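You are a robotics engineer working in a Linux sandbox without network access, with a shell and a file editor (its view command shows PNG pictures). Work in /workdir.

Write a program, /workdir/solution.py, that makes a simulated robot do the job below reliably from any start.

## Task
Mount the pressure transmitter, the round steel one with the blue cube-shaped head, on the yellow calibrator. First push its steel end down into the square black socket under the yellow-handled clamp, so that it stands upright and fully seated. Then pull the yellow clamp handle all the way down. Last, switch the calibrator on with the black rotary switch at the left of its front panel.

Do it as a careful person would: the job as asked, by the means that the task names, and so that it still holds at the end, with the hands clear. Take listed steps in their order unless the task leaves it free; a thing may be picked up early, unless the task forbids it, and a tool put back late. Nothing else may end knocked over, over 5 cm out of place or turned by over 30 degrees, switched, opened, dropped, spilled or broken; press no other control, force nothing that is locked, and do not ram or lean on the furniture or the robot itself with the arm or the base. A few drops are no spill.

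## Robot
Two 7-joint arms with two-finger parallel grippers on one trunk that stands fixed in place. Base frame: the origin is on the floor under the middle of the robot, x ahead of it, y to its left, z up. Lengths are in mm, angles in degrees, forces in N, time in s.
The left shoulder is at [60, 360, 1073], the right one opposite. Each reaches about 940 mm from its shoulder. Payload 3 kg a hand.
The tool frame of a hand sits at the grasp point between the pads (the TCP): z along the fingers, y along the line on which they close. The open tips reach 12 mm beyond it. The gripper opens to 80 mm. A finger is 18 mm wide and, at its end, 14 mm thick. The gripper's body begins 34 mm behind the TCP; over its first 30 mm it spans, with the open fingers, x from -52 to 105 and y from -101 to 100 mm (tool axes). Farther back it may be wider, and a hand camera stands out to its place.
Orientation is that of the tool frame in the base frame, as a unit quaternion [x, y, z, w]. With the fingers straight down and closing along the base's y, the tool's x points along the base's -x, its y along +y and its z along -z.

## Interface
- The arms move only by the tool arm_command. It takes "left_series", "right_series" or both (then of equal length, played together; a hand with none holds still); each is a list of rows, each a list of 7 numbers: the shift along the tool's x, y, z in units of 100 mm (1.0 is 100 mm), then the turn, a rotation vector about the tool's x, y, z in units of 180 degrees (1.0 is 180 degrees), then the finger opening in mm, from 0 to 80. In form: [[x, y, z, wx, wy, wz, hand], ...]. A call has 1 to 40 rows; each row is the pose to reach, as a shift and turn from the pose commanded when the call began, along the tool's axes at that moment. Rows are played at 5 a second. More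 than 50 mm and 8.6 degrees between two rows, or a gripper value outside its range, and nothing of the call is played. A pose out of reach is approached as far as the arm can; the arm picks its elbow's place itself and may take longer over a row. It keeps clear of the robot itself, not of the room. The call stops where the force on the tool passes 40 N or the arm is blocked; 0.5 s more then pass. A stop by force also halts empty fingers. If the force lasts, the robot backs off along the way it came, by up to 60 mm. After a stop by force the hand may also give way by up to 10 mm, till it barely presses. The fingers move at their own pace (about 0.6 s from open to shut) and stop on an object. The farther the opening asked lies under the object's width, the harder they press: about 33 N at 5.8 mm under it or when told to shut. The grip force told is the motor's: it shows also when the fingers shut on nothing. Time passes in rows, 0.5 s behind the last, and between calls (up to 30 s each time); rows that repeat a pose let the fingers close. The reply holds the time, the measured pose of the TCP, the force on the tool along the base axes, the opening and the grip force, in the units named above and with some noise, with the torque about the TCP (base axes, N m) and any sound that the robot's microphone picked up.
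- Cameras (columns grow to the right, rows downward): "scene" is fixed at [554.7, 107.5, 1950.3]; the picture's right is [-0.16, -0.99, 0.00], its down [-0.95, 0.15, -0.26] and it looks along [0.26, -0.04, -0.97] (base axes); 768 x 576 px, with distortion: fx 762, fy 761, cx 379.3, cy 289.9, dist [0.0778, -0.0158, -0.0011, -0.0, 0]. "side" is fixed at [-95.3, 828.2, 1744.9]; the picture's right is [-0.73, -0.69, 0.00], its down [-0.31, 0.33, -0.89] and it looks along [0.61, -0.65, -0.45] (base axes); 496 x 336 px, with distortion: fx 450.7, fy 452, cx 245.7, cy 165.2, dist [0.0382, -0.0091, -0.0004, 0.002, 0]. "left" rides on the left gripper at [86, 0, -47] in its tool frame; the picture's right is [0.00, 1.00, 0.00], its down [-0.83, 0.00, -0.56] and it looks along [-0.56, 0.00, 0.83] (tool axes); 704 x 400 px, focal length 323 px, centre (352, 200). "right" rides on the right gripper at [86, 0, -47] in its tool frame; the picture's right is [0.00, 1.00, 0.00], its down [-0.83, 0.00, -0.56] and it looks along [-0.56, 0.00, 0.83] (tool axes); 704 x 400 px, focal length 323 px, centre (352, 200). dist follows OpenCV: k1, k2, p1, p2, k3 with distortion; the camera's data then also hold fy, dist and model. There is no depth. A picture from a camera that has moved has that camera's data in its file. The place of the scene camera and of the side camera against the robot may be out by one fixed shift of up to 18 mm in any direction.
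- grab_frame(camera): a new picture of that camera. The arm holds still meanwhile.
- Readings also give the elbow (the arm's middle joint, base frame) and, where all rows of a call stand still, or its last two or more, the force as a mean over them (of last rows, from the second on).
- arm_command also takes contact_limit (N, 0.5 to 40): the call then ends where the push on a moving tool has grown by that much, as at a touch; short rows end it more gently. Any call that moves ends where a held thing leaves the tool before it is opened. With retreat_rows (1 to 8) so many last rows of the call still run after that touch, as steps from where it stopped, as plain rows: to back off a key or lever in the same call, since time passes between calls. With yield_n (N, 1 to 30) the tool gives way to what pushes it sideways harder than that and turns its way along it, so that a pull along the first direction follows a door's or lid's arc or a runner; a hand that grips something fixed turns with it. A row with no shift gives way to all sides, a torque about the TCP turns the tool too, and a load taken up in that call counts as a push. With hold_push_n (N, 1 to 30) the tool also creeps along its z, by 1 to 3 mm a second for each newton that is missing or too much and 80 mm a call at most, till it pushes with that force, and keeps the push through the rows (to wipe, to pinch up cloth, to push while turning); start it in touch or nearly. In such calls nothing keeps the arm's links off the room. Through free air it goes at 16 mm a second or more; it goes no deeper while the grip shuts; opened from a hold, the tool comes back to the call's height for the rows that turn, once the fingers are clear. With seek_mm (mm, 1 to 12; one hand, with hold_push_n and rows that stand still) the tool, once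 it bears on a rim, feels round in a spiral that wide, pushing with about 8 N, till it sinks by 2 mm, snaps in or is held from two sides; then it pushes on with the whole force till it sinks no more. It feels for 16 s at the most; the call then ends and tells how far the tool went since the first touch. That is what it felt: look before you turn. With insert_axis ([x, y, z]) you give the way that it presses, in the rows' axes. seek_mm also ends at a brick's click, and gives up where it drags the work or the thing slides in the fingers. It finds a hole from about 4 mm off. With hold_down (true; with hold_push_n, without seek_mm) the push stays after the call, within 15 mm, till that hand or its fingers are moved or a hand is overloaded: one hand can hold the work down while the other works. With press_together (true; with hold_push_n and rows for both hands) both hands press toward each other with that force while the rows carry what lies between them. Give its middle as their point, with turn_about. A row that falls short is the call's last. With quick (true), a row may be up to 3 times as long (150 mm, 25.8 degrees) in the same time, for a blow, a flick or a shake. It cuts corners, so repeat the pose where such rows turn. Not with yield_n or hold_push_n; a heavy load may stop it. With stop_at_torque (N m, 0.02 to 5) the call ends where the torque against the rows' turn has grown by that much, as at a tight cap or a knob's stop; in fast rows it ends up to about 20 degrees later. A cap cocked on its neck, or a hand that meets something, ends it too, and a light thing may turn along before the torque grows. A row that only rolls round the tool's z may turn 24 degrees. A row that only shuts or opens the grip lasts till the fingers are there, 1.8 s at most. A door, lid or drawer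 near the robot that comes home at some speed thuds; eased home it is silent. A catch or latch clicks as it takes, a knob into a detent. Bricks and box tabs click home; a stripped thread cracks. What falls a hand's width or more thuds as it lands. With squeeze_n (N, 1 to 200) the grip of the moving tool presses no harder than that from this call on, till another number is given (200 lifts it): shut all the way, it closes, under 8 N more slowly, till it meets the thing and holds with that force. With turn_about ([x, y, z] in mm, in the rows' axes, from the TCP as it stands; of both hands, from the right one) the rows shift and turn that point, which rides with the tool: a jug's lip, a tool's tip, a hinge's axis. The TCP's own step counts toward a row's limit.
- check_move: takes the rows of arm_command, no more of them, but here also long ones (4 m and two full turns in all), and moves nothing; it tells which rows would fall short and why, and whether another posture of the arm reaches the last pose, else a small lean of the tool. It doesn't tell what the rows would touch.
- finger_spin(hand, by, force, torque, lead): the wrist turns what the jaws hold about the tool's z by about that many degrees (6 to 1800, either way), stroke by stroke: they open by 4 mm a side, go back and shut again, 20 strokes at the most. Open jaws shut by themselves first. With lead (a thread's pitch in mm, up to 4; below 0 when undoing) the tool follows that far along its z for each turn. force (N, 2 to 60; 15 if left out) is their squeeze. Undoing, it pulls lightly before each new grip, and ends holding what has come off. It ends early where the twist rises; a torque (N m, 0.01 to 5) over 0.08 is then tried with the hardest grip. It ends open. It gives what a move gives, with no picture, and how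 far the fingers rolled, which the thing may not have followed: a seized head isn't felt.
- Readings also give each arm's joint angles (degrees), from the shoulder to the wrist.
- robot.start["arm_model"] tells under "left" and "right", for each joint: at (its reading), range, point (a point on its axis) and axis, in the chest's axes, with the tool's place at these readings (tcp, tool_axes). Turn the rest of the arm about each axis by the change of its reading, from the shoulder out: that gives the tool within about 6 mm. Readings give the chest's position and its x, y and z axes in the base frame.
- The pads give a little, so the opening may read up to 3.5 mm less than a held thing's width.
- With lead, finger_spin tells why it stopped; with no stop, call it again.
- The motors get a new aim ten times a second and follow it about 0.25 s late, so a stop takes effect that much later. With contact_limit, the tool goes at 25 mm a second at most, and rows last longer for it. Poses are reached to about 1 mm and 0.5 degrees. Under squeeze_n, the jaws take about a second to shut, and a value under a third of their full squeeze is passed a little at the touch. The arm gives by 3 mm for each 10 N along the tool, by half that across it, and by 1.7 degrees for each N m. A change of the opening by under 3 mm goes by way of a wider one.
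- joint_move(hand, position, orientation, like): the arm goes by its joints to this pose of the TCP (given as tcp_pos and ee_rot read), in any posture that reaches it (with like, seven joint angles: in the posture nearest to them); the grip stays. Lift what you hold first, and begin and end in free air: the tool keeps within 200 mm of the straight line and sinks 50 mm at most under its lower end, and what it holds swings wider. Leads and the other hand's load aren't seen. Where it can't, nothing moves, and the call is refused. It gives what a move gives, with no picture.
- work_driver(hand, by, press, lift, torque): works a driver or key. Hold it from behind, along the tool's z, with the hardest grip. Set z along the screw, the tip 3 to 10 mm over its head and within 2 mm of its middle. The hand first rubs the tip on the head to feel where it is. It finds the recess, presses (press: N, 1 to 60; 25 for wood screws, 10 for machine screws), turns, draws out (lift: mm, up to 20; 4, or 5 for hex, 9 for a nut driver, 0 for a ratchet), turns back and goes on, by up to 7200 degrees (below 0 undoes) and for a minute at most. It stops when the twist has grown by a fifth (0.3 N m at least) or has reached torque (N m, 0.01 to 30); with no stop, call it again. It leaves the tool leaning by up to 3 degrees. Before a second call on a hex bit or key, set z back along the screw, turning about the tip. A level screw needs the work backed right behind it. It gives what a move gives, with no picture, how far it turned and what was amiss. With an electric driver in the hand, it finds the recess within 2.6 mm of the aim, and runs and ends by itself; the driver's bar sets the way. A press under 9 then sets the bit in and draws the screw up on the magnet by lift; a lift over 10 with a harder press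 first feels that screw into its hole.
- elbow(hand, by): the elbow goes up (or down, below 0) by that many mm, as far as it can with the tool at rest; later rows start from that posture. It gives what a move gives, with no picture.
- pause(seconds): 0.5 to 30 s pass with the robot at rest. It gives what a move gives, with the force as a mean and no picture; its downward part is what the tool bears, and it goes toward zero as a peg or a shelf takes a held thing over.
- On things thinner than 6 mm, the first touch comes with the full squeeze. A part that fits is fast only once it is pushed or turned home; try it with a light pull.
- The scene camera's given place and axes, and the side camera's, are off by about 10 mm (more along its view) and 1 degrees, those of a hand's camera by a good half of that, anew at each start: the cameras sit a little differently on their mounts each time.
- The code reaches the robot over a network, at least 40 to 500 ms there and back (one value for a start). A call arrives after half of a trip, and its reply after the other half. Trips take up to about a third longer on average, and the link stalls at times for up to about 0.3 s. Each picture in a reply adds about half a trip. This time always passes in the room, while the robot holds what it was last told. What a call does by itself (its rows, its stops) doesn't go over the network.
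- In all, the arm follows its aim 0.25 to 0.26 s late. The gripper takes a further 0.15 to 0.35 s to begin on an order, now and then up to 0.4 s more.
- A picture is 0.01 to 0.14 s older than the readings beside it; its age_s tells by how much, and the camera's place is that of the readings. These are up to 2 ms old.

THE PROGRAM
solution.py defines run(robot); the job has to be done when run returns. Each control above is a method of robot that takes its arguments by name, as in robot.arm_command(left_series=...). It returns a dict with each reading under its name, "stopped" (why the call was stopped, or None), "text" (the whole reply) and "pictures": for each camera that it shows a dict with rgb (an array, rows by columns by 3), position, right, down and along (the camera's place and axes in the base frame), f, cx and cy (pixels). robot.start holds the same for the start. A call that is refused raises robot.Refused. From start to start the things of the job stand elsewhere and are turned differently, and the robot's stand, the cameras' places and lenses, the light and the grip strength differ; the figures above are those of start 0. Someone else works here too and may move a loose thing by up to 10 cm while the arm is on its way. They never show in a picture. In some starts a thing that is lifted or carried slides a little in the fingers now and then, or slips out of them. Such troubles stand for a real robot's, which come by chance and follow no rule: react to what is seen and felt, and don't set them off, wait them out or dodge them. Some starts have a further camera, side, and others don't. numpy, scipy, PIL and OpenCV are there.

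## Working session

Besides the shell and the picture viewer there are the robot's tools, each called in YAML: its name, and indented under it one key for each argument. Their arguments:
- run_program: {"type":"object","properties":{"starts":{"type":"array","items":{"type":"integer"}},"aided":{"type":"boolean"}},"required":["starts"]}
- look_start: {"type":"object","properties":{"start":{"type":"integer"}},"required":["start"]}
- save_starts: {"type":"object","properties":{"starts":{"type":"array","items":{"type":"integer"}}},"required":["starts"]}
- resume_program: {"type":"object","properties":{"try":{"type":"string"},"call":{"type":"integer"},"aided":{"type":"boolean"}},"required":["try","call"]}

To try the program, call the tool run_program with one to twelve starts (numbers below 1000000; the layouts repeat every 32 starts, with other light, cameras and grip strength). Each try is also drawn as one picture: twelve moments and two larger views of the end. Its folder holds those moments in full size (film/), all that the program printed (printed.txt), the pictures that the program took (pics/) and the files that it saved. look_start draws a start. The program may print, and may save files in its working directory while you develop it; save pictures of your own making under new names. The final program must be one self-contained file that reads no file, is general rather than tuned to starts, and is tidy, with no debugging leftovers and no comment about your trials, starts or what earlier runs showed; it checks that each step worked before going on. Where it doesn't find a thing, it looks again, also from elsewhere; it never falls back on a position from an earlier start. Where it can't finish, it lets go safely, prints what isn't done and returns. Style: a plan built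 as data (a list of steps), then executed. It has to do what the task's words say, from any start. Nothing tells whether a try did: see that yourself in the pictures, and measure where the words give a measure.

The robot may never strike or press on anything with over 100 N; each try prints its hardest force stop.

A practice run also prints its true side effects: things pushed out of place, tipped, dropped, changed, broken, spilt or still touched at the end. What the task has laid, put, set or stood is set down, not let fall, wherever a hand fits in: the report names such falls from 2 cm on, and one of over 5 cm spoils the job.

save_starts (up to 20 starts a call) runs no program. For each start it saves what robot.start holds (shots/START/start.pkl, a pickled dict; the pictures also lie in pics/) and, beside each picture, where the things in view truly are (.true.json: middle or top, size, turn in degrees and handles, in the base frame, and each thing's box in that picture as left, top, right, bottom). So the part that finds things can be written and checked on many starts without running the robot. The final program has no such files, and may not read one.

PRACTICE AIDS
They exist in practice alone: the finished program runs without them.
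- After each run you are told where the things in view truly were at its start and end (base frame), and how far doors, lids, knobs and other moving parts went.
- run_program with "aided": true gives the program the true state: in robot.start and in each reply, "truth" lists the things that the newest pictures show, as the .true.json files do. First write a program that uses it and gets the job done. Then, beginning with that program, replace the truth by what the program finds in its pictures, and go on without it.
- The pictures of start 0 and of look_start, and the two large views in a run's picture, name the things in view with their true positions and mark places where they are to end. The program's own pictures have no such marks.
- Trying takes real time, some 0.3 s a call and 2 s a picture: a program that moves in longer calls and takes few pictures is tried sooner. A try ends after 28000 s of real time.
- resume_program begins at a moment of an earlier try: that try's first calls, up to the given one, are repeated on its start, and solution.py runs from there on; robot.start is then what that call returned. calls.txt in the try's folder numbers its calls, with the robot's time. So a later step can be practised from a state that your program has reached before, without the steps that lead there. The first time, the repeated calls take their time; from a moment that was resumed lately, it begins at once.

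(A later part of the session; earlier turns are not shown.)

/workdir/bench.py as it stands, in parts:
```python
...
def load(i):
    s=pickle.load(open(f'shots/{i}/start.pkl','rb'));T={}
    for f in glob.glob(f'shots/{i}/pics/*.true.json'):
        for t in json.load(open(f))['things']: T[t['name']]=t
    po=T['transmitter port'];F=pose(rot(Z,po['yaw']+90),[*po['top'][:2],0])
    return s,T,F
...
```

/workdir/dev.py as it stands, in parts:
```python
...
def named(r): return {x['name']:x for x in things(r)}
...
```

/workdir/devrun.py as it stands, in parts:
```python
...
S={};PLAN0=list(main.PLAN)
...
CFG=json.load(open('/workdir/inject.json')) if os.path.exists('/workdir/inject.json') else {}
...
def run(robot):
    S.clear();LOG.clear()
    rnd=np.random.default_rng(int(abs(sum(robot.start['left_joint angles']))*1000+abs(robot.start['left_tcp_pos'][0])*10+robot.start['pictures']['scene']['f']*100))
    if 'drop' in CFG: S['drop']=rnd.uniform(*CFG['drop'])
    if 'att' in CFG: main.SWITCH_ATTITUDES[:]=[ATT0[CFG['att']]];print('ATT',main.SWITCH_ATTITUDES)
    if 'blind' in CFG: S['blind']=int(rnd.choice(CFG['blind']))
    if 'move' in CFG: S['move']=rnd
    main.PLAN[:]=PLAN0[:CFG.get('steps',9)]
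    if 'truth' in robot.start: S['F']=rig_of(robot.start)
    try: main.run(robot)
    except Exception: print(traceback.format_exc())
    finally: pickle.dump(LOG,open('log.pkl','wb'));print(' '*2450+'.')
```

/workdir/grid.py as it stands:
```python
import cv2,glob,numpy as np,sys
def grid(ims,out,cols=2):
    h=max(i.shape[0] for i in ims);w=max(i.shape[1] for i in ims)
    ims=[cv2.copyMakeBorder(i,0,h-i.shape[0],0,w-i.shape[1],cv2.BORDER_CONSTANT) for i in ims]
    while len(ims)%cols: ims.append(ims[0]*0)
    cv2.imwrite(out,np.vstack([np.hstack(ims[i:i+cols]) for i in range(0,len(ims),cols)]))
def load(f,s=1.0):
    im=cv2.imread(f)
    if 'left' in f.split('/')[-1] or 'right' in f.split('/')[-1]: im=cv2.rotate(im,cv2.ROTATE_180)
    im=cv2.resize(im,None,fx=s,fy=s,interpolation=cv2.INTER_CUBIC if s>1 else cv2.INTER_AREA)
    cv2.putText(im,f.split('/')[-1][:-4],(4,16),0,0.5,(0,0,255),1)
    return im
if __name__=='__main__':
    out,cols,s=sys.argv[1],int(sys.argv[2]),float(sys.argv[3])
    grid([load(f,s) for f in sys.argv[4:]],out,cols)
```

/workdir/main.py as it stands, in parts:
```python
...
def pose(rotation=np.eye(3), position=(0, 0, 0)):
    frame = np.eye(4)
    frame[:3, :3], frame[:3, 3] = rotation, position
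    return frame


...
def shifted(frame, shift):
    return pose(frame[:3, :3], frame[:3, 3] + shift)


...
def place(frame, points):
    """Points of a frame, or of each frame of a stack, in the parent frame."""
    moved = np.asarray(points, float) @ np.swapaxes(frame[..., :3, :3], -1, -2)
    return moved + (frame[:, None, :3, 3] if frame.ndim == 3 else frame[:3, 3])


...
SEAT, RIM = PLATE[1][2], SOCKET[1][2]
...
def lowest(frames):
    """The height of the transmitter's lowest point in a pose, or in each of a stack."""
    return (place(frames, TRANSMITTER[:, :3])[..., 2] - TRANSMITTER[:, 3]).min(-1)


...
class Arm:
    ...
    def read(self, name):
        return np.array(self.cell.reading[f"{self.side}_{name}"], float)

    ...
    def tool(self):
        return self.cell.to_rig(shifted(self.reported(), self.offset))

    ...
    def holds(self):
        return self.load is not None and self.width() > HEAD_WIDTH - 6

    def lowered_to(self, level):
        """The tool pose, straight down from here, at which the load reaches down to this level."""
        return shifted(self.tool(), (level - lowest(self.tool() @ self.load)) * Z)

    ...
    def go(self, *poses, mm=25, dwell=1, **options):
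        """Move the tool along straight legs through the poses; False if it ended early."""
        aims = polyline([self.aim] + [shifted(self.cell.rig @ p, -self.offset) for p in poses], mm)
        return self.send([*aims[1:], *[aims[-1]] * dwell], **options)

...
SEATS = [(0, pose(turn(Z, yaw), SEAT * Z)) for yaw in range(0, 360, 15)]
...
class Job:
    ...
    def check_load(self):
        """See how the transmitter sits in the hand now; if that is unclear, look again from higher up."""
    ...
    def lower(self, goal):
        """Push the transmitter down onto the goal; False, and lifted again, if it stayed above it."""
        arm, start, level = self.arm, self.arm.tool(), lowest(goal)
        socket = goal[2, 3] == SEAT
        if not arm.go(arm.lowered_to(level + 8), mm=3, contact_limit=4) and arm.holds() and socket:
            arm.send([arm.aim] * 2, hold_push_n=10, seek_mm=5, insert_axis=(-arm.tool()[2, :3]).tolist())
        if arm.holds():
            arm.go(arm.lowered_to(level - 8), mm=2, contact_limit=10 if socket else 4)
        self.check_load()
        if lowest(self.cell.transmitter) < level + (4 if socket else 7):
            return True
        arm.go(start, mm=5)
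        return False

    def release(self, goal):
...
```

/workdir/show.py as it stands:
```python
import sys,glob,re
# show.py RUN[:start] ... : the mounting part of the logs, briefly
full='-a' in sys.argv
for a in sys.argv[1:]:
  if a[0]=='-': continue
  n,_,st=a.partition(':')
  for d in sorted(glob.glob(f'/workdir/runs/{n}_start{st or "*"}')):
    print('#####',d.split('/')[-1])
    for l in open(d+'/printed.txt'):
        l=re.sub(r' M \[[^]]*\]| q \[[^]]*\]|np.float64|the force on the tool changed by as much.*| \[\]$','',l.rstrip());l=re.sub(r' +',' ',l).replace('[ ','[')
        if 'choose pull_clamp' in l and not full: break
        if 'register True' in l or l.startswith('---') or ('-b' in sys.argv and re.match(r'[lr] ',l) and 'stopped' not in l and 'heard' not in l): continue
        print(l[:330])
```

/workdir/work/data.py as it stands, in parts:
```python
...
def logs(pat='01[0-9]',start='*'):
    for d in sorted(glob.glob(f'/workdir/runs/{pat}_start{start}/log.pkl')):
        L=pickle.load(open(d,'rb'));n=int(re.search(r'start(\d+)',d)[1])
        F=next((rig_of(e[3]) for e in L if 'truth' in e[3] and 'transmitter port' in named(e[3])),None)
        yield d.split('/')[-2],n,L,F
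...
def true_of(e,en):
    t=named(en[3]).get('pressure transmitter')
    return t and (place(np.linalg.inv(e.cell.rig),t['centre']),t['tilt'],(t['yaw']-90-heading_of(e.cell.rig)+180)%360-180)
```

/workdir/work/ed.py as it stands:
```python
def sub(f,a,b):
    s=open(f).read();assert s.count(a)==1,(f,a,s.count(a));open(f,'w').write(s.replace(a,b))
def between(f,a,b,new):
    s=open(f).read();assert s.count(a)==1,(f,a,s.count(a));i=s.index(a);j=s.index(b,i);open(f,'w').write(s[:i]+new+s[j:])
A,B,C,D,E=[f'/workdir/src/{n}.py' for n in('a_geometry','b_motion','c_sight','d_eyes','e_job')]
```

```bash
cd /workdir && ls runs/023_start264328 && cat > work/o1.py <<'EOF'
from data import *
for name,n,L,F in logs(sys.argv[1]):
    ts=[named(e[3]).get('pressure transmitter') for e in L if 'truth' in e[3]];ts=[t for t in ts if t]
    txt=open(f'/workdir/runs/{name}/printed.txt').read()
    last=[l for l in txt.splitlines() if ' held ' in l]
    if F is None or not ts: continue
    c=place(np.linalg.inv(F),ts[-1]['centre'])
    print(name,c,ts[-1]['tilt'],'SEEK' if 'first touch' in txt else '', re.sub(' +',' ',last[-1])[:50] if last else '')
EOF
OMP_NUM_THREADS=1 python work/o1.py '019';OMP_NUM_THREADS=1 python work/o1.py '02[0-3]'; python - <<'EOF'
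import json,glob
f=glob.glob('/workdir/shots/0/pics/*scene*.true.json')[0]
for t in json.load(open(f))['things']:
    if 'transmitter' in t['name']: print(t)
EOF
```

```text
calls.txt
film
film.png
log.pkl
pics
printed.txt
solution.py
019_start142 [ 1.4  0.  60. ] 0   [22] held [ 1.7 -0.9 13.9] tilt 0.7 yaw 176 | tru
019_start143 [ 1.4  0.  60. ] 0   [15] held [ 0.8 -0.6 13.5] tilt 0.2 yaw -1 | true
019_start144 [ 0.  0. 60.] 0   [14] held [ 0.3 -0.7 13.8] tilt 0.5 yaw 75 | true
019_start145 [-0.7  0.7 60. ] 0   [13] held [ 0.5 -0.3 13.6] tilt 0.7 yaw 150 | tru
019_start146 [ 0.  0. 60.] 0   [13] held [ 0. -0.6 13.4] tilt 0.7 yaw 180 | true
019_start147 [ 0.  0. 60.] 0   [13] held [ 0.2 -0.2 13.5] tilt 0.1 yaw -90 | tru
019_start148 [ 0.  0. 60.] 0   [16] held [ 0.6 0.4 13.5] tilt 0.3 yaw -164 | tru
019_start149 [ 1.4  0.  60. ] 0 SEEK  [13] held [ 2. -0.3 13.8] tilt 0.5 yaw -0 | true 
019_start150 [-0.7  0.7 60. ] 0   [16] held [-0.4 0.6 13.6] tilt 0.6 yaw 180 | true
019_start151 [-0.7  0.7 60. ] 0   [13] held [ 0.3 0.3 13.7] tilt 0.4 yaw -1 | true 
019_start152 [ 0.  1. 60.] 0   [13] held [ 0.2 0.7 13.7] tilt 0.9 yaw -105 | tru
019_start153 [ 0.  0. 60.] 0   [22] held [-0.6 0.4 13.5] tilt 0.5 yaw 180 | true
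020_start155 [ 0.  1. 60.] 0   [21] held [ 0.6 1.7 13.8] tilt 0.7 yaw 104 | true
020_start156 [ 0.  1. 60.] 0   [25] held [ 0.5 0.5 13.7] tilt 0.7 yaw 0 | true c
020_start168 [ 0.  0. 60.] 0   [21] held [ 0.5 0.3 13.7] tilt 1.1 yaw -177 | tru
020_start172 [ 1.  0. 60.] 0 SEEK  [16] held [ 1.4 -0.8 13.5] tilt 0.4 yaw -30 | tru
020_start179 [ 0.  0. 60.] 0   [26] held [ 0. -0.4 13.7] tilt 0.3 yaw -88 | true
021_start271060 [ 2. -1. 60.] 0   [15] held [ 2.1 -0.9 13.7] tilt 0.7 yaw -163 | tr
021_start379164 [ 1.  0. 60.] 0   [12] held [ 1.4 0.2 13.6] tilt 0.8 yaw -1 | true 
021_start558982 [ -60.8 -121.6   19. ] 90  l send2<deliver t 62.4 p [-100.3 -52.7 132.3] F [ 
021_start656364 [ 1.  0. 60.] 0   [12] held [ 1.7 0.4 13.6] tilt 0.5 yaw -31 | true
021_start686880 [ 0.7 -0.7 60. ] 0   [13] held [ 0.4 -0.3 13.5] tilt 0.9 yaw 80 | true
021_start727173 [ 1.  0. 60.] 0   [12] held [ 0.6 -0.1 47.3] tilt 0.2 yaw -180 | tr
021_start779017 [ 1.4 -1.4 60. ] 0   [13] held [ 1.5 -0.7 13.9] tilt 1.2 yaw -178 | tr
021_start781016 [ 0. -1. 60.] 0   [14] held [ 0.4 -1.1 13.6] tilt 0.9 yaw -105 | tr
021_start837019 [ 1. -1. 60.] 0   [14] held [ 1.4 -0.5 13.7] tilt 0.8 yaw 104 | tru
021_start885597 [ 0.  1. 60.] 0 SEEK  [13] held [ 0.1 0.6 13.5] tilt 0.2 yaw 0 | true c
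021_start970305 [-171.8  109.6   48. ] 0  
021_start991449 [ 0.  1. 60.] 0   [20] held [-1. 0.7 13.5] tilt 0.2 yaw 180 | true 
023_start264328 [-3.  0. 60.] 1 SEEK  [13] held [-4. -0.3 13.7] tilt 0.3 yaw -176 | tru
023_start33602 [ 2.1  0.7 60. ] 0   [13] held [ 1.7 0. 14. ] tilt 1.7 yaw 96 | true c
023_start491428 [-2.1  0.7 60. ] 0   [21] held [-2.4 0.6 13.7] tilt 0.6 yaw -1 | true 
023_start816839 [ 0.7  0.7 60. ] 0   [13] held [ 1.3 0.6 13.7] tilt 0.4 yaw 89 | true 
023_start884355 [ 2.1 -0.7 60. ] 0   [31] held [ 2.8 -0.7 14.1] tilt 1.5 yaw 148 | tru
023_start970305 [ 1.4  0.  60. ] 0   [13] held [ 1.6 -0.5 13.6] tilt 0.9 yaw 164 | tru
{'name': 'pressure transmitter', 'centre': [811.0, 102.0, 898.0], 'size': [40.0, 40.0, 96.0], 'yaw': -108.0, 'tilt': 0, 'foot_top_z': [850.0, 946.0], 'box': [342, 306, 369, 346]}
{'name': 'transmitter port', 'top': [898.0, 92.0, 862.0], 'size': [41.0, 49.0], 'yaw': -45.0}
{'name': 'transmitter clamp', 'centre': [948.0, 141.0, 1100.0], 'handles': [[952.0, 145.0, 1184.0]], 'moves': 'turns', 'axis': [-0.71, 0.71, 0.0], 'pivot': [948.0, 141.0, 1003.0], 'now': 85.0, 'shut_open': [0.0, 85.0], 'box': [268, 126, 316, 227]}
```

View /workdir/runs/023_start264328/film.png

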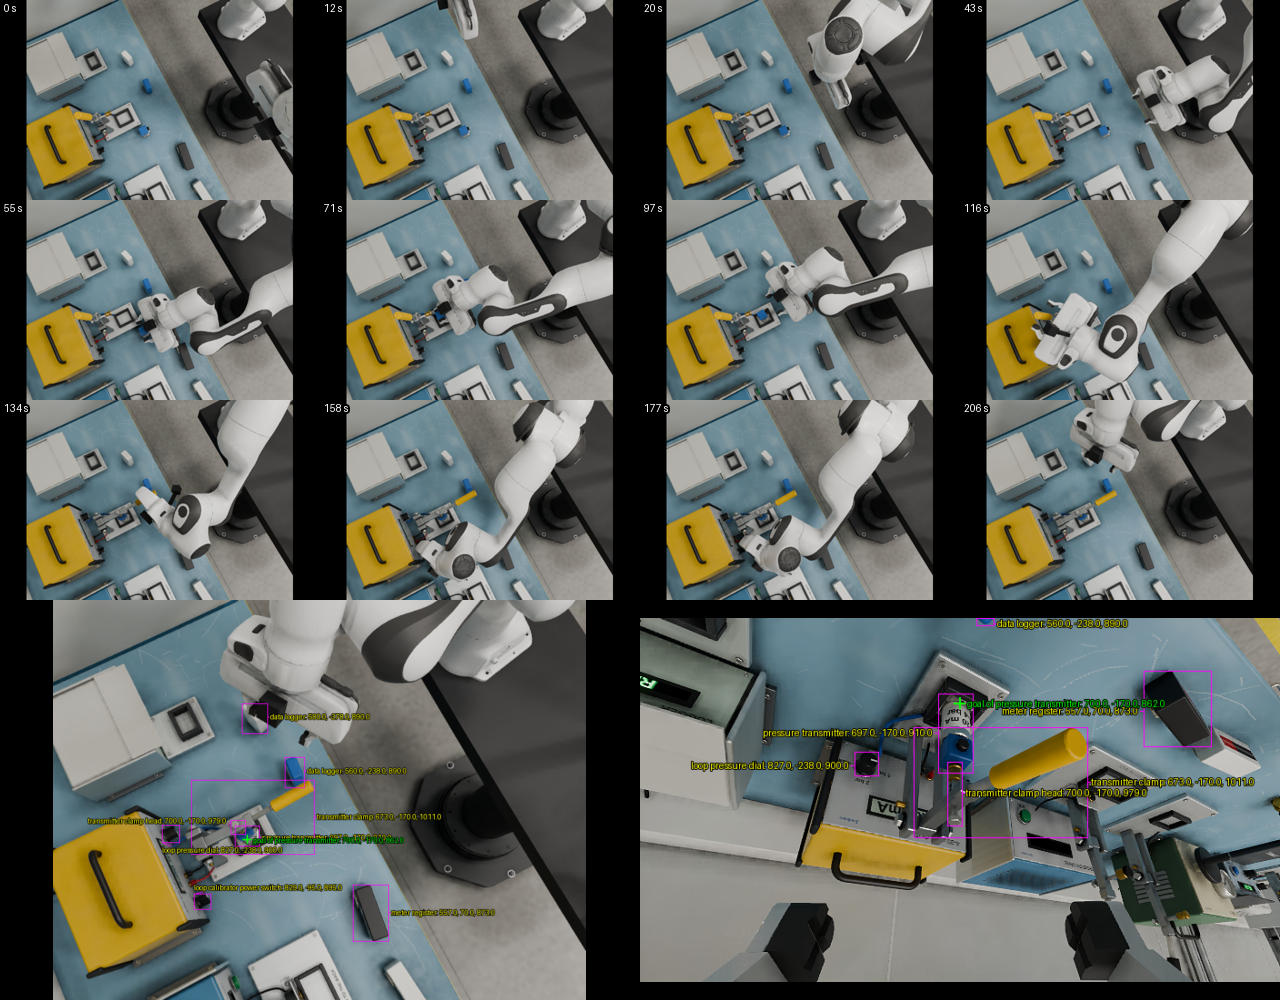

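```bash
cd /workdir && PYTHONPATH=work python - <<'EOF'
from ed import *
sub(E,'''        if arm.holds():
            arm.go(arm.lowered_to(level - 8), mm=2, contact_limit=10 if socket else 4)
        self.check_load()
        if lowest(self.cell.transmitter) < level + (4 if socket else 7):
            return True
        arm.go(start, mm=5)
        return False
''','''        if not self.press_down(level, socket):
            arm.go(start, mm=5)
            return False
        off_centre = self.cell.transmitter[0, 3]
        if socket and abs(off_centre) > 2.3:    # the socket leaves some play in this direction
            arm.go(shifted(arm.tool(), 3 * Z), shifted(arm.tool(), 3 * Z - off_centre * X), mm=1.5, contact_limit=5)
            return self.press_down(level, socket)
        return True

    def press_down(self, level, firmly):
        """Move the load down till it bears on something; True if it is then seen at this level."""
        if self.arm.holds():
            self.arm.go(self.arm.lowered_to(level - 8), mm=2, contact_limit=10 if firmly else 4)
        self.check_load()
        return lowest(self.cell.transmitter) < level + (4 if firmly else 7)
''')
sub('/workdir/devrun.py',"    if 'move' in CFG: S['move']=rnd\n","    if 'move' in CFG: S['move']=rnd\n    if 'seat' in CFG: u=rnd.choice(CFG['seat']);print('SEAT OFFSET',u);main.SEATS[:]=[(c,pose(s[:3,:3],(u,0,SEAT))) for c,s in main.SEATS]\n")
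EOF
python -c "import build"; echo '{"seat":[-3.2,3.0],"steps":2}' > inject.json
```

```text
(no output)
```

run_program:
  starts: [264328,33602,816839,143]
  aided: true

```text
start 264328: the program ran to its end; ended at 86 s after 45 calls; force stops 0; side effects: none; picture: runs/024_start264328/film.png
truly, at the start (base frame, mm): pressure transmitter middle [652.0, -84.0, 898.0], turned -93.0 degrees; transmitter port top [700.0, -170.0, 862.0], turned -90.0 degrees; transmitter clamp middle [770.0, -170.0, 1100.0], turned to 85.0 degrees (shut 0.0, open 85.0); loop calibrator power switch middle [829.0, -95.0, 895.0], turned to -0.0 degrees (shut 0.0, open 70.0); transmitter clamp head middle [736.0, -170.0, 1070.0], slid to -0.0 (shut 0.0, open 9.0)
truly, at the end (base frame, mm): pressure transmitter middle [700.0, -169.0, 910.0], turned -90.0 degrees; transmitter port top [700.0, -170.0, 862.0], turned -90.0 degrees; transmitter clamp middle [770.0, -170.0, 1100.0], turned to 85.0 degrees (shut 0.0, open 85.0); loop calibrator power switch middle [829.0, -95.0, 895.0], turned to -0.0 degrees (shut 0.0, open 70.0); transmitter clamp head middle [736.0, -170.0, 1070.0], slid to -0.0 (shut 0.0, open 9.0); data logger middle [560.0, -238.0, 890.0], turned -95.0 degrees; loop pressure dial middle [827.0, -238.0, 900.0], turned to -0.0 degrees (shut 0.0, open 180.0); data logger middle [580.0, -378.0, 890.0], turned -75.0 degrees; meter register middle [557.0, 70.0, 873.0], turned -98.0 degrees; register run button middle [834.0, 65.0, 900.0], slid to -0.0 (shut 0.0, open 4.0); register drive spindle middle [742.0, 140.0, 884.0], slid to 0.0 (shut -1.0, open 17.0); gas card drawer middle [715.0, -350.0, 708.0], slid to 0.0 (shut 0.0,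 open 420.0); register clamp head middle [743.0, 170.0, 1020.0], slid to -0.0 (shut 0.0, open 9.0); register clamp middle [780.0, 170.0, 1050.0], turned to 85.0 degrees (shut 0.0, open 85.0); logger read button middle [774.0, -530.0, 890.0], slid to -0.0 (shut 0.0, open 4.0); meter register middle [562.0, 220.0, 873.0], turned -84.0 degrees
truly, parts that move: transmitter clamp turns from 0 (shut) to 85 (open) degrees: 85 at the start, 85 to 85 on the way, 85 at the end; loop calibrator power switch turns from 0 (shut) to 70 (open) degrees: -0 at the start, -0 to -0 on the way, -0 at the end; transmitter clamp head slides from 0 (shut) to 9 (open) mm: -0 at the start, -0 to -0 on the way, -0 at the end; loop pressure dial turns from 0 (shut) to 180 (open) degrees: -0 at the start, -0 to -0 on the way, -0 at the end; logger read button slides from 0 (shut) to 4 (open) mm: -0 at the start, -0 to -0 on the way, -0 at the end; register clamp head slides from 0 (shut) to 9 (open) mm: -0 at the start, -0 to -0 on the way, -0 at the end; register clamp turns from 0 (shut) to 85 (open) degrees: 85 at the start, 85 to 85 on the way, 85 at the end; register run button slides from 0 (shut) to 4 (open) mm: -0 at the start, -0 to -0 on the way, -0 at the end
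s seated and clamped, and the calibrator is on.
                                                                                                                                                                                                                                                                                                                                                                                                                                                                                                                                                                                                                                                                                                                                                                                                                                                                                                                                                                                                                                                                                                                                                                                                                                                                                                                                                                                                                                                                                                                                                                                                                                                                                                                                                                                                                                                                                                                                                                                                                                                                                                                                                                                                                                                                                                                                                                                                                                                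                                                                                                  .

start 33602: the program ran to its end; ended at 155 s after 86 calls; force stops 0; side effects: none; picture: runs/024_start33602/film.png
truly, at the start (base frame, mm): pressure transmitter middle [674.0, 177.0, 898.0], turned -147.0 degrees; transmitter port top [757.0, 233.0, 862.0], turned -45.0 degrees; transmitter clamp middle [806.0, 283.0, 1100.0], turned to 85.0 degrees (shut 0.0, open 85.0); loop calibrator power switch middle [795.0, 377.0, 895.0], turned to -0.0 degrees (shut 0.0, open 70.0); register clamp middle [573.0, 530.0, 1050.0], turned to 85.0 degrees (shut 0.0, open 85.0); register clamp head middle [547.0, 504.0, 1020.0], slid to -0.0 (shut 0.0, open 9.0)
truly, at the end (base frame, mm): pressure transmitter middle [755.0, 231.0, 910.0], turned -45.0 degrees; transmitter port top [757.0, 233.0, 862.0], turned -45.0 degrees; transmitter clamp middle [806.0, 283.0, 1100.0], turned to 85.0 degrees (shut 0.0, open 85.0); loop calibrator power switch middle [795.0, 377.0, 895.0], turned to -0.0 degrees (shut 0.0, open 70.0); transmitter clamp head middle [782.0, 259.0, 1070.0], slid to -0.0 (shut 0.0, open 9.0); data logger middle [707.0, 85.0, 890.0], turned -50.0 degrees; loop pressure dial middle [894.0, 275.0, 900.0], turned to -0.0 degrees (shut 0.0, open 180.0); data logger middle [820.0, 0.0, 890.0], turned -30.0 degrees; meter register middle [486.0, 302.0, 873.0], turned -53.0 degrees; register run button middle [685.0, 494.0, 900.0], slid to -0.0 (shut 0.0, open 4.0); register drive spindle middle [567.0, 482.0, 884.0], slid to 0.0 (shut -1.0, open 17.0); gas card drawer middle [895.0, 117.0, 708.0], slid to 0.0 (shut 0.0, open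 420.0); register clamp head middle [547.0, 504.0, 1020.0], slid to -0.0 (shut 0.0, open 9.0); register clamp middle [573.0, 530.0, 1050.0], turned to 85.0 degrees (shut 0.0, open 85.0); logger read button middle [1063.0, 31.0, 890.0], slid to -0.0 (shut 0.0, open 4.0); meter register middle [383.0, 411.0, 873.0], turned -39.0 degrees
truly, parts that move: transmitter clamp turns from 0 (shut) to 85 (open) degrees: 85 at the start, 85 to 85 on the way, 85 at the end; loop calibrator power switch turns from 0 (shut) to 70 (open) degrees: -0 at the start, -0 to -0 on the way, -0 at the end; register clamp turns from 0 (shut) to 85 (open) degrees: 85 at the start, 85 to 85 on the way, 85 at the end; register clamp head slides from 0 (shut) to 9 (open) mm: -0 at the start, -0 to -0 on the way, -0 at the end; transmitter clamp head slides from 0 (shut) to 9 (open) mm: -0 at the start, -0 to -0 on the way, -0 at the end; loop pressure dial turns from 0 (shut) to 180 (open) degrees: -0 at the start, -0 to -0 on the way, -0 at the end; register drive spindle slides from -1 (shut) to 17 (open) mm: 0 at the start, 0 to 0 on the way, 0 at the end; register run button slides from 0 (shut) to 4 (open) mm: -0 at the start, -0 to -0 on the way, -0 at the end
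s seated and clamped, and the calibrator is on.
                                                                                                                                                                                                                                                                                                                                                                                                                                                                                                                                                                                                                                                                                                                                                                                                                                                                                                                                                                                                                                                                                                                                                                                                                                                                                                                                                                                                                                                                                                                                                                                                                                                                                                                                                                                                                                                                                                                                                                                                                                                                                                                                                                                                                                                                                                                                                                                                                                                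                                                                                                  .

start 816839: the program ran to its end; ended at 83 s after 43 calls; force stops 0; side effects: none; picture: runs/024_start816839/film.png
truly, at the start (base frame, mm): pressure transmitter middle [838.0, 146.0, 898.0], turned -117.0 degrees; transmitter port top [792.0, 198.0, 862.0], turned -45.0 degrees; transmitter clamp middle [841.0, 247.0, 1100.0], turned to 85.0 degrees (shut 0.0, open 85.0); loop calibrator power switch middle [830.0, 342.0, 895.0], turned to -0.0 degrees (shut 0.0, open 70.0); register clamp middle [608.0, 495.0, 1050.0], turned to 85.0 degrees (shut 0.0, open 85.0); register clamp head middle [582.0, 469.0, 1020.0], slid to -0.0 (shut 0.0, open 9.0); coil test contact head middle [442.0, 668.0, 1062.0], slid to -0.0 (shut 0.0, open 9.0); coil test contact middle [466.0, 692.0, 1082.0], turned to 85.0 degrees (shut 0.0, open 85.0)
truly, at the end (base frame, mm): pressure transmitter middle [790.0, 197.0, 910.0], turned -129.0 degrees; transmitter port top [792.0, 198.0, 862.0], turned -45.0 degrees; transmitter clamp middle [841.0, 247.0, 1100.0], turned to 85.0 degrees (shut 0.0, open 85.0); loop calibrator power switch middle [830.0, 342.0, 895.0], turned to -0.0 degrees (shut 0.0, open 70.0); transmitter clamp head middle [818.0, 223.0, 1070.0], slid to -0.0 (shut 0.0, open 9.0); data logger middle [802.0, -10.0, 890.0], turned -50.0 degrees; loop pressure dial middle [930.0, 240.0, 900.0], turned to -0.0 degrees (shut 0.0, open 180.0); meter register middle [521.0, 266.0, 873.0], turned -53.0 degrees; data logger middle [915.0, -95.0, 890.0], turned -30.0 degrees; register run button middle [720.0, 458.0, 900.0], slid to -0.0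 (shut 0.0, open 4.0); gas card drawer middle [930.0, 81.0, 708.0], slid to 0.0 (shut 0.0, open 420.0); register drive spindle middle [602.0, 446.0, 884.0], slid to 0.0 (shut -1.0, open 17.0); register clamp head middle [582.0, 469.0, 1020.0], slid to -0.0 (shut 0.0, open 9.0); register clamp middle [608.0, 495.0, 1050.0], turned to 85.0 degrees (shut 0.0, open 85.0); logger read button middle [1099.0, -5.0, 890.0], slid to -0.0 (shut 0.0, open 4.0); meter register middle [418.0, 376.0, 873.0], turned -39.0 degrees
truly, parts that move: transmitter clamp turns from 0 (shut) to 85 (open) degrees: 85 at the start, 85 to 85 on the way, 85 at the end; loop calibrator power switch turns from 0 (shut) to 70 (open) degrees: -0 at the start, -0 to -0 on the way, -0 at the end; register clamp turns from 0 (shut) to 85 (open) degrees: 85 at the start, 85 to 85 on the way, 85 at the end; register clamp head slides from 0 (shut) to 9 (open) mm: -0 at the start, -0 to -0 on the way, -0 at the end; coil test contact head slides from 0 (shut) to 9 (open) mm: -0 at the start, -0 to -0 on the way, -0 at the end; coil test contact turns from 0 (shut) to 85 (open) degrees: 85 at the start, 85 to 85 on the way, 85 at the end; transmitter clamp head slides from 0 (shut) to 9 (open) mm: -0 at the start, -0 to -0 on the way, -0 at the end; register drive spindle slides from -1 (shut) to 17 (open) mm: 0 at the start, 0 to 0 on the way, 0 at the end
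s seated and clamped, and the calibrator is on.
                                                                                                                                                                                                                                                                                                                                                                                                                                                                                                                                                                                                                                                                                                                                                                                                                                                                                                                                                                                                                                                                                                                                                                                                                                                                                                                                                                                                                                                                                                                                                                                                                                                                                                                                                                                                                                                                                                                                                                                                                                                                                                                                                                                                                                                                                                                                                                                                                                                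                                                                                                  .

start 143: the program ran to its end; ended at 83 s after 50 calls; force stops 0; side effects: none; picture: runs/024_start143/film.png
truly, at the start (base frame, mm): pressure transmitter middle [644.0, 205.0, 898.0], turned 174.0 degrees; transmitter port top [757.0, 233.0, 862.0], turned -45.0 degrees; transmitter clamp middle [806.0, 283.0, 1100.0], turned to 85.0 degrees (shut 0.0, open 85.0); loop calibrator power switch middle [795.0, 377.0, 895.0], turned to -0.0 degrees (shut 0.0, open 70.0); register clamp middle [573.0, 530.0, 1050.0], turned to 85.0 degrees (shut 0.0, open 85.0); register clamp head middle [547.0, 504.0, 1020.0], slid to -0.0 (shut 0.0, open 9.0); coil test contact middle [430.0, 727.0, 1082.0], turned to 85.0 degrees (shut 0.0, open 85.0); coil test contact head middle [406.0, 703.0, 1062.0], slid to -0.0 (shut 0.0, open 9.0); transmitter clamp head middle [782.0, 259.0, 1070.0], slid to -0.0 (shut 0.0, open 9.0)
truly, at the end (base frame, mm): pressure transmitter middle [756.0, 232.0, 910.0], turned 135.0 degrees; transmitter port top [757.0, 233.0, 862.0], turned -45.0 degrees; transmitter clamp middle [806.0, 283.0, 1100.0], turned to 85.0 degrees (shut 0.0, open 85.0); loop calibrator power switch middle [795.0, 377.0, 895.0], turned to -0.0 degrees (shut 0.0, open 70.0); transmitter clamp head middle [782.0, 259.0, 1070.0], slid to -0.0 (shut 0.0, open 9.0); loop pressure dial middle [895.0, 275.0, 900.0], turned to -0.0 degrees (shut 0.0, open 180.0); meter register middle [486.0, 301.0, 873.0], turned -53.0 degrees; register run button middle [685.0, 494.0, 900.0], slid to -0.0 (shut 0.0, open 4.0); data logger middle [880.0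, -89.0, 890.0], turned -50.0 degrees; gas card drawer middle [895.0, 117.0, 708.0], slid to 0.0 (shut 0.0, open 420.0); register drive spindle middle [567.0, 482.0, 884.0], slid to 0.0 (shut -1.0, open 17.0); register clamp middle [573.0, 530.0, 1050.0], turned to 85.0 degrees (shut 0.0, open 85.0); logger read button middle [1063.0, 31.0, 890.0], slid to -0.0 (shut 0.0, open 4.0); meter register middle [383.0, 411.0, 873.0], turned -39.0 degrees
truly, parts that move: transmitter clamp turns from 0 (shut) to 85 (open) degrees: 85 at the start, 85 to 85 on the way, 85 at the end; loop calibrator power switch turns from 0 (shut) to 70 (open) degrees: -0 at the start, -0 to -0 on the way, -0 at the end; register clamp turns from 0 (shut) to 85 (open) degrees: 85 at the start, 85 to 85 on the way, 85 at the end; register clamp head slides from 0 (shut) to 9 (open) mm: -0 at the start, -0 to -0 on the way, -0 at the end; coil test contact turns from 0 (shut) to 85 (open) degrees: 85 at the start, 85 to 85 on the way, 85 at the end; coil test contact head slides from 0 (shut) to 9 (open) mm: -0 at the start, -0 to -0 on the way, -0 at the end; transmitter clamp head slides from 0 (shut) to 9 (open) mm: -0 at the start, -0 to -0 on the way, -0 at the end; loop pressure dial turns from 0 (shut) to 180 (open) degrees: -0 at the start, -0 to -0 on the way, -0 at the end
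s seated and clamped, and the calibrator is on.
                                                                                                                                                                                                                                                                                                                                                                                                                                                                                                                                                                                                                                                                                                                                                                                                                                                                                                                                                                                                                                                                                                                                                                                                                                                                                                                                                                                                                                                                                                                                                                                                                                                                                                                                                                                                                                                                                                                                                                                                                                                                                                                                                                                                                                                                                                                                                                                                                                                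                                                                                                  .
```

```bash
cd /workdir && rm inject.json; python show.py 024 | grep -E '####|SEAT|lower|press_down|held|follow|Not|seat the' | cut -c1-200
```

```text
##### 024_start143
SEAT OFFSET 3.0
 [8] follow [-99.4 61. 1. ] tilt 0.0 yaw 40 | true centre [-99.9 59.3 47.9] tilt 0 yaw 39 ERR [0.5 1.8 1. ]
 [9] follow [-99.7 60.7 1.2] tilt 0.1 yaw 40 | true centre [-99.9 59.5 47.8] tilt 0 yaw 39 ERR [0.2 1.2 1.4]
 [10] held [-101.8 60.1 47.2] tilt 0.2 yaw 40 | true centre [-102.1 60.2 93.7] tilt 0 yaw 40 ERR [0.1 0. 1.5]
 [11] held [1.3 1.1 48.8] tilt 0.4 yaw 0 | true centre [1.3 0.8 94.6] tilt 0 yaw 0 ERR [0.3 0.2 2.2]
 [12] held [1.5 1. 47.1] tilt 0.3 yaw -0 | true centre [1.3 0.7 93.7] tilt 0 yaw 0 ERR [0.4 0.2 1.4]
 [13] held [1.5 1. 47.2] tilt 0.3 yaw -0 | true centre [1.4 0.7 93.7] tilt 0 yaw 0 ERR [0.4 0.2 1.5]
 [14] held [2.9 0.5 47.1] tilt 0.4 yaw -0 | true centre [3.5 -0. 93.8] tilt 0 yaw 0 ERR [-0.3 0.4 1.4]
l send2<lower t 66.5 p [4.9 0.7 115.9] F [0. 0. 0.] w 29.7 27.5 ["stopped in row 7 (left hand): 
l send2<lower t 73.3 p [2.8 -1.5 95.9] F [-0.5 -0.9 0.1] w 29.7 27.0 ['the left tool went since the first touch: [0.2, -2.9, -19.8]', 'stopped in row 2 (left hand): it sank and bears again, or is held
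l send2<press_down t 74.8 p [2.7 -1.3 95.9] F [0.6 -0.3 0.4] w 29.7 26.6 ["stopped in row 4 (left hand): 
 [15] held [2.4 -0.6 13.8] tilt 0.7 yaw -0 | true centre [2.2 -1.1 59.6] tilt 1 yaw 0 ERR [-0.2 0.1 2.3]
l send2<lower t 77.1 p [0.3 -1.6 98.8] F [0. 0.1 -1.7] w 29.7 26.4
l send2<press_down t 78.8 p [0.1 -1.4 95.7] F [-0.6 -0.4 -0.3] w 29.7 26.8 ["stopped in row 5 (left hand): 
 [16] held [-0.4 -0.5 13.8] tilt 0.7 yaw 0 | true centre [-0.6 -1.1 59.4] tilt 1 yaw 0 ERR [-0.1 0. 2.4]
 [17] follow [0.5 -0.5 12.7] tilt 0.0 yaw -0 | true centre [-1.5 -0.4 59.5] tilt 0 yaw 0 ERR [2. -0.1 1.2]
##### 024_start264328
SEAT OFFSET 3.0
 [8] follow [-46.6 85.9 1. ] tilt 0.0 yaw 177 | true centre [-48.7 85.5 49.7] tilt 0 yaw 177 ERR [2.1 0.4 -0.7]
 [9] follow [-47.2 86.2 1.2] tilt 0.1 yaw 177 | true centre [-48.7 85.7 49.6] tilt 0 yaw 177 ERR [1.5 0.5 -0.4]
 [10] held [-48.4 86.7 48.4] tilt 0.2 yaw 177 | true centre [-48.7 86.8 96.5] tilt 0 yaw 177 ERR [0.5 -0.2 -0.1]
 [11] held [2.5 0.5 46.6] tilt 0.2 yaw 180 | true centre [2.5 0.6 94.3] tilt 0 yaw -180 ERR [0.2 -0.1 0.4]
r send2<lower t 72.8 p [3.8 1. 104. ] F [-0.3 0.1 -2.1] w 30.0 35.8
r send2<press_down t 75.3 p [3.4 0.7 97.8] F [0.5 -0.5 0.7] w 30.0 35.5 ["stopped in row 8 (right hand): 
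 [12] held [2.8 0.6 13.7] tilt 0.2 yaw 179 | true centre [1.5 0.4 61.2] tilt 0 yaw -180 ERR [1.1 0.1 0.5]
r send2<lower t 78.1 p [1.5 0.9 99.4] F [0.2 -1.2 -1.2] w 30.0 35.9
r send2<press_down t 80.0 p [1.6 0.7 97.5] F [0.6 0.4 0.7] w 30.0 36.1 ["stopped in row 5 (right hand): 
 [13] held [0.3 0.6 13.6] tilt 0.2 yaw 179 | true centre [-0.5 0.6 61.2] tilt 0 yaw -180 ERR [0.7 -0.1 0.4]
 [14] follow [1.6 0.5 12.9] tilt 0.0 yaw 179 | true centre [-0.7 0.5 61. ] tilt 0 yaw 180 ERR [2.3 0. -0. ]
##### 024_start33602
SEAT OFFSET -3.2
 [8] follow [-98.8 16.8 -0.1] tilt 0.0 yaw 76 | true centre [-98.3 18.5 47.8] tilt 0 yaw 78 ERR [-0.5 -1.6 0.2]
 [9] follow [-98.8 17.1 0.2] tilt 0.0 yaw 76 | true centre [-98.2 18.4 47.7] tilt 0 yaw 78 ERR [-0.6 -1.3 0.5]
 [10] held [-98.7 21.7 47.8] tilt 0.5 yaw 77 | true centre [-98.2 21.2 94.8] tilt 0 yaw 78 ERR [-0.6 0.1 1. ]
 [11] held [-11.6 1.2 32.6] tilt 2.9 yaw -179 | true centre [-10.5 1.6 79.8] tilt 1 yaw 179 ERR [1.3 -0.7 0.7]
 [12] held [-8.3 0.7 43.5] tilt 1.2 yaw 179 | true centre [-8.3 0.9 89.8] tilt 2 yaw -180 ERR [-1. -0.2 1.7]
 [13] held [-7.4 0.9 46.4] tilt 0.2 yaw -179 | true centre [-8.3 0.9 93.8] tilt 2 yaw -180 ERR [0.9 -0.2 0.6]
 [14] held [-104. 0.7 45. ] tilt 0.7 yaw -179 | true centre [-104.6 0.9 92.9] tilt 0 yaw -179 ERR [1.1 -0.4 0.1]
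l send2<lower t 77.2 p [-99.4 1.4 113.7] F [0.8 -0.2 0. ] w 0.0 28.5 ['stopped in row 14 (left hand): the held thing left the tool; the commanded pose is now the measured one']
seat the transmitter in the socket: the transmitter has slipped out of the fingers
 [21] follow [-103.2 0.5 0.3] tilt 0.0 yaw 179 | true centre [-104.1 0.2 47.7] tilt 0 yaw -179 ERR [0.9 0.3 0.6]
 [22] follow [-103.5 0.5 0.6] tilt 0.0 yaw -180 | true centre [-104.1 0.2 47.8] tilt 0 yaw -179 ERR [0.7 0.3 0.8]
 [23] held [-110.7 -1.7 48.2] tilt 1.0 yaw -164 | true centre [-109.7 -1. 94.9] tilt 1 yaw -164 ERR [-0.2 -0.3 1.3]
 [24] held [-9.1 -0.5 48.8] tilt 0.8 yaw 180 | true centre [-8.4 -0.3 94.8] tilt 0 yaw -180 ERR [-0. -0.2 2. ]
 [25] held [-9. -0.5 48.8] tilt 0.8 yaw -180 | true centre [-8.4 -0.3 94.8] tilt 0 yaw -180 ERR [-0. -0.2 2. ]
 [26] held [-3.6 -0.5 47.1] tilt 0.1 yaw -178 | true centre [-2.6 -0.3 92.8] tilt 0 yaw -180 ERR [-1. -0.2 2.3]
l send2<lower t 148.0 p [1.8 -0.3 103.5] F [0.7 -0.6 -2. ] w 29.9 41.0
l send2<press_down t 150.1 p [2.2 -0.5 97.3] F [-0.5 -0.8 -0.3] w 29.9 40.5 ["stopped in row 7 (left hand): 
 [27] held [-1.7 -0.6 13.7] tilt 1.0 yaw -178 | true centre [-2.5 -0.3 59.7] tilt 0 yaw -180 ERR [0. 0. 2.1]
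 [28] follow [-0.5 -0.5 12.4] tilt 0.0 yaw -180 | true centre [-2.7 -0.3 59.7] tilt 0 yaw -180 ERR [2.2 -0.2 0.8]
##### 024_start816839
SEAT OFFSET -3.2
 [8] follow [-2.3 -69.3 0.4] tilt 0.0 yaw 109 | true centre [-3.8 -69.7 48.1] tilt 0 yaw 108 ERR [1.5 0.3 0.3]
 [9] follow [-2.6 -69.6 0.9] tilt 0.0 yaw 109 | true centre [-3.8 -69.7 47.7] tilt 0 yaw 108 ERR [1.2 0. 1.2]
 [10] held [-6.5 -72.7 47.5] tilt 0.7 yaw 94 | true centre [-5.9 -73.1 93.8] tilt 0 yaw 94 ERR [-0. 0.6 1.7]
 [11] held [-6.4 -3. 47.6] tilt 0.7 yaw 90 | true centre [-5.5 -3.2 93.2] tilt 0 yaw 90 ERR [-0.3 0.5 2.4]
 [12] held [-4.2 -0.8 46.7] tilt 0.1 yaw 89 | true centre [-3.4 -0.8 93.1] tilt 1 yaw 90 ERR [-0.8 0. 1.6]
l send2<lower t 56.3 p [-1.8 1.6 102.6] F [-1.1 1.6 -2.2] w 34.7 28.9 ["stopped in row 11 (left hand): 
l send2<lower t 73.7 p [-3.6 2.4 96.5] F [3.5 -1.6 6.7] w 34.7 29.6 ['the left tool went since the first touch: [-2.2, -1.1, -0.3]']
l send2<press_down t 75.2 p [-3.9 2.7 96.6] F [1.1 -1.3 -0.8] w 34.7 28.3 ["stopped in row 4 (left hand): 
 [13] held [-4.1 -0.5 14. ] tilt 0.8 yaw 95 | true centre [-4.6 -0.7 59.8] tilt 1 yaw 96 ERR [-0.1 0.4 2.2]
l send2<lower t 77.3 p [-0.7 3.2 98.8] F [0.8 -2.1 -2.5] w 34.7 29.1
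l send2<press_down t 79.1 p [-1.1 3.3 96.3] F [1.3 0.1 -0.4] w 34.7 28.8 ["stopped in row 6 (left hand): 
 [14] held [-1.3 0.7 13.8] tilt 0.6 yaw 94 | true centre [-1.9 0.9 59.5] tilt 0 yaw 96 ERR [0.2 -0.3 2.3]
 [15] follow [-0.3 0.8 12.5] tilt 0.0 yaw 95 | true centre [-2.1 0.9 59.6] tilt 0 yaw 96 ERR [1.8 -0.1 0.9]
```

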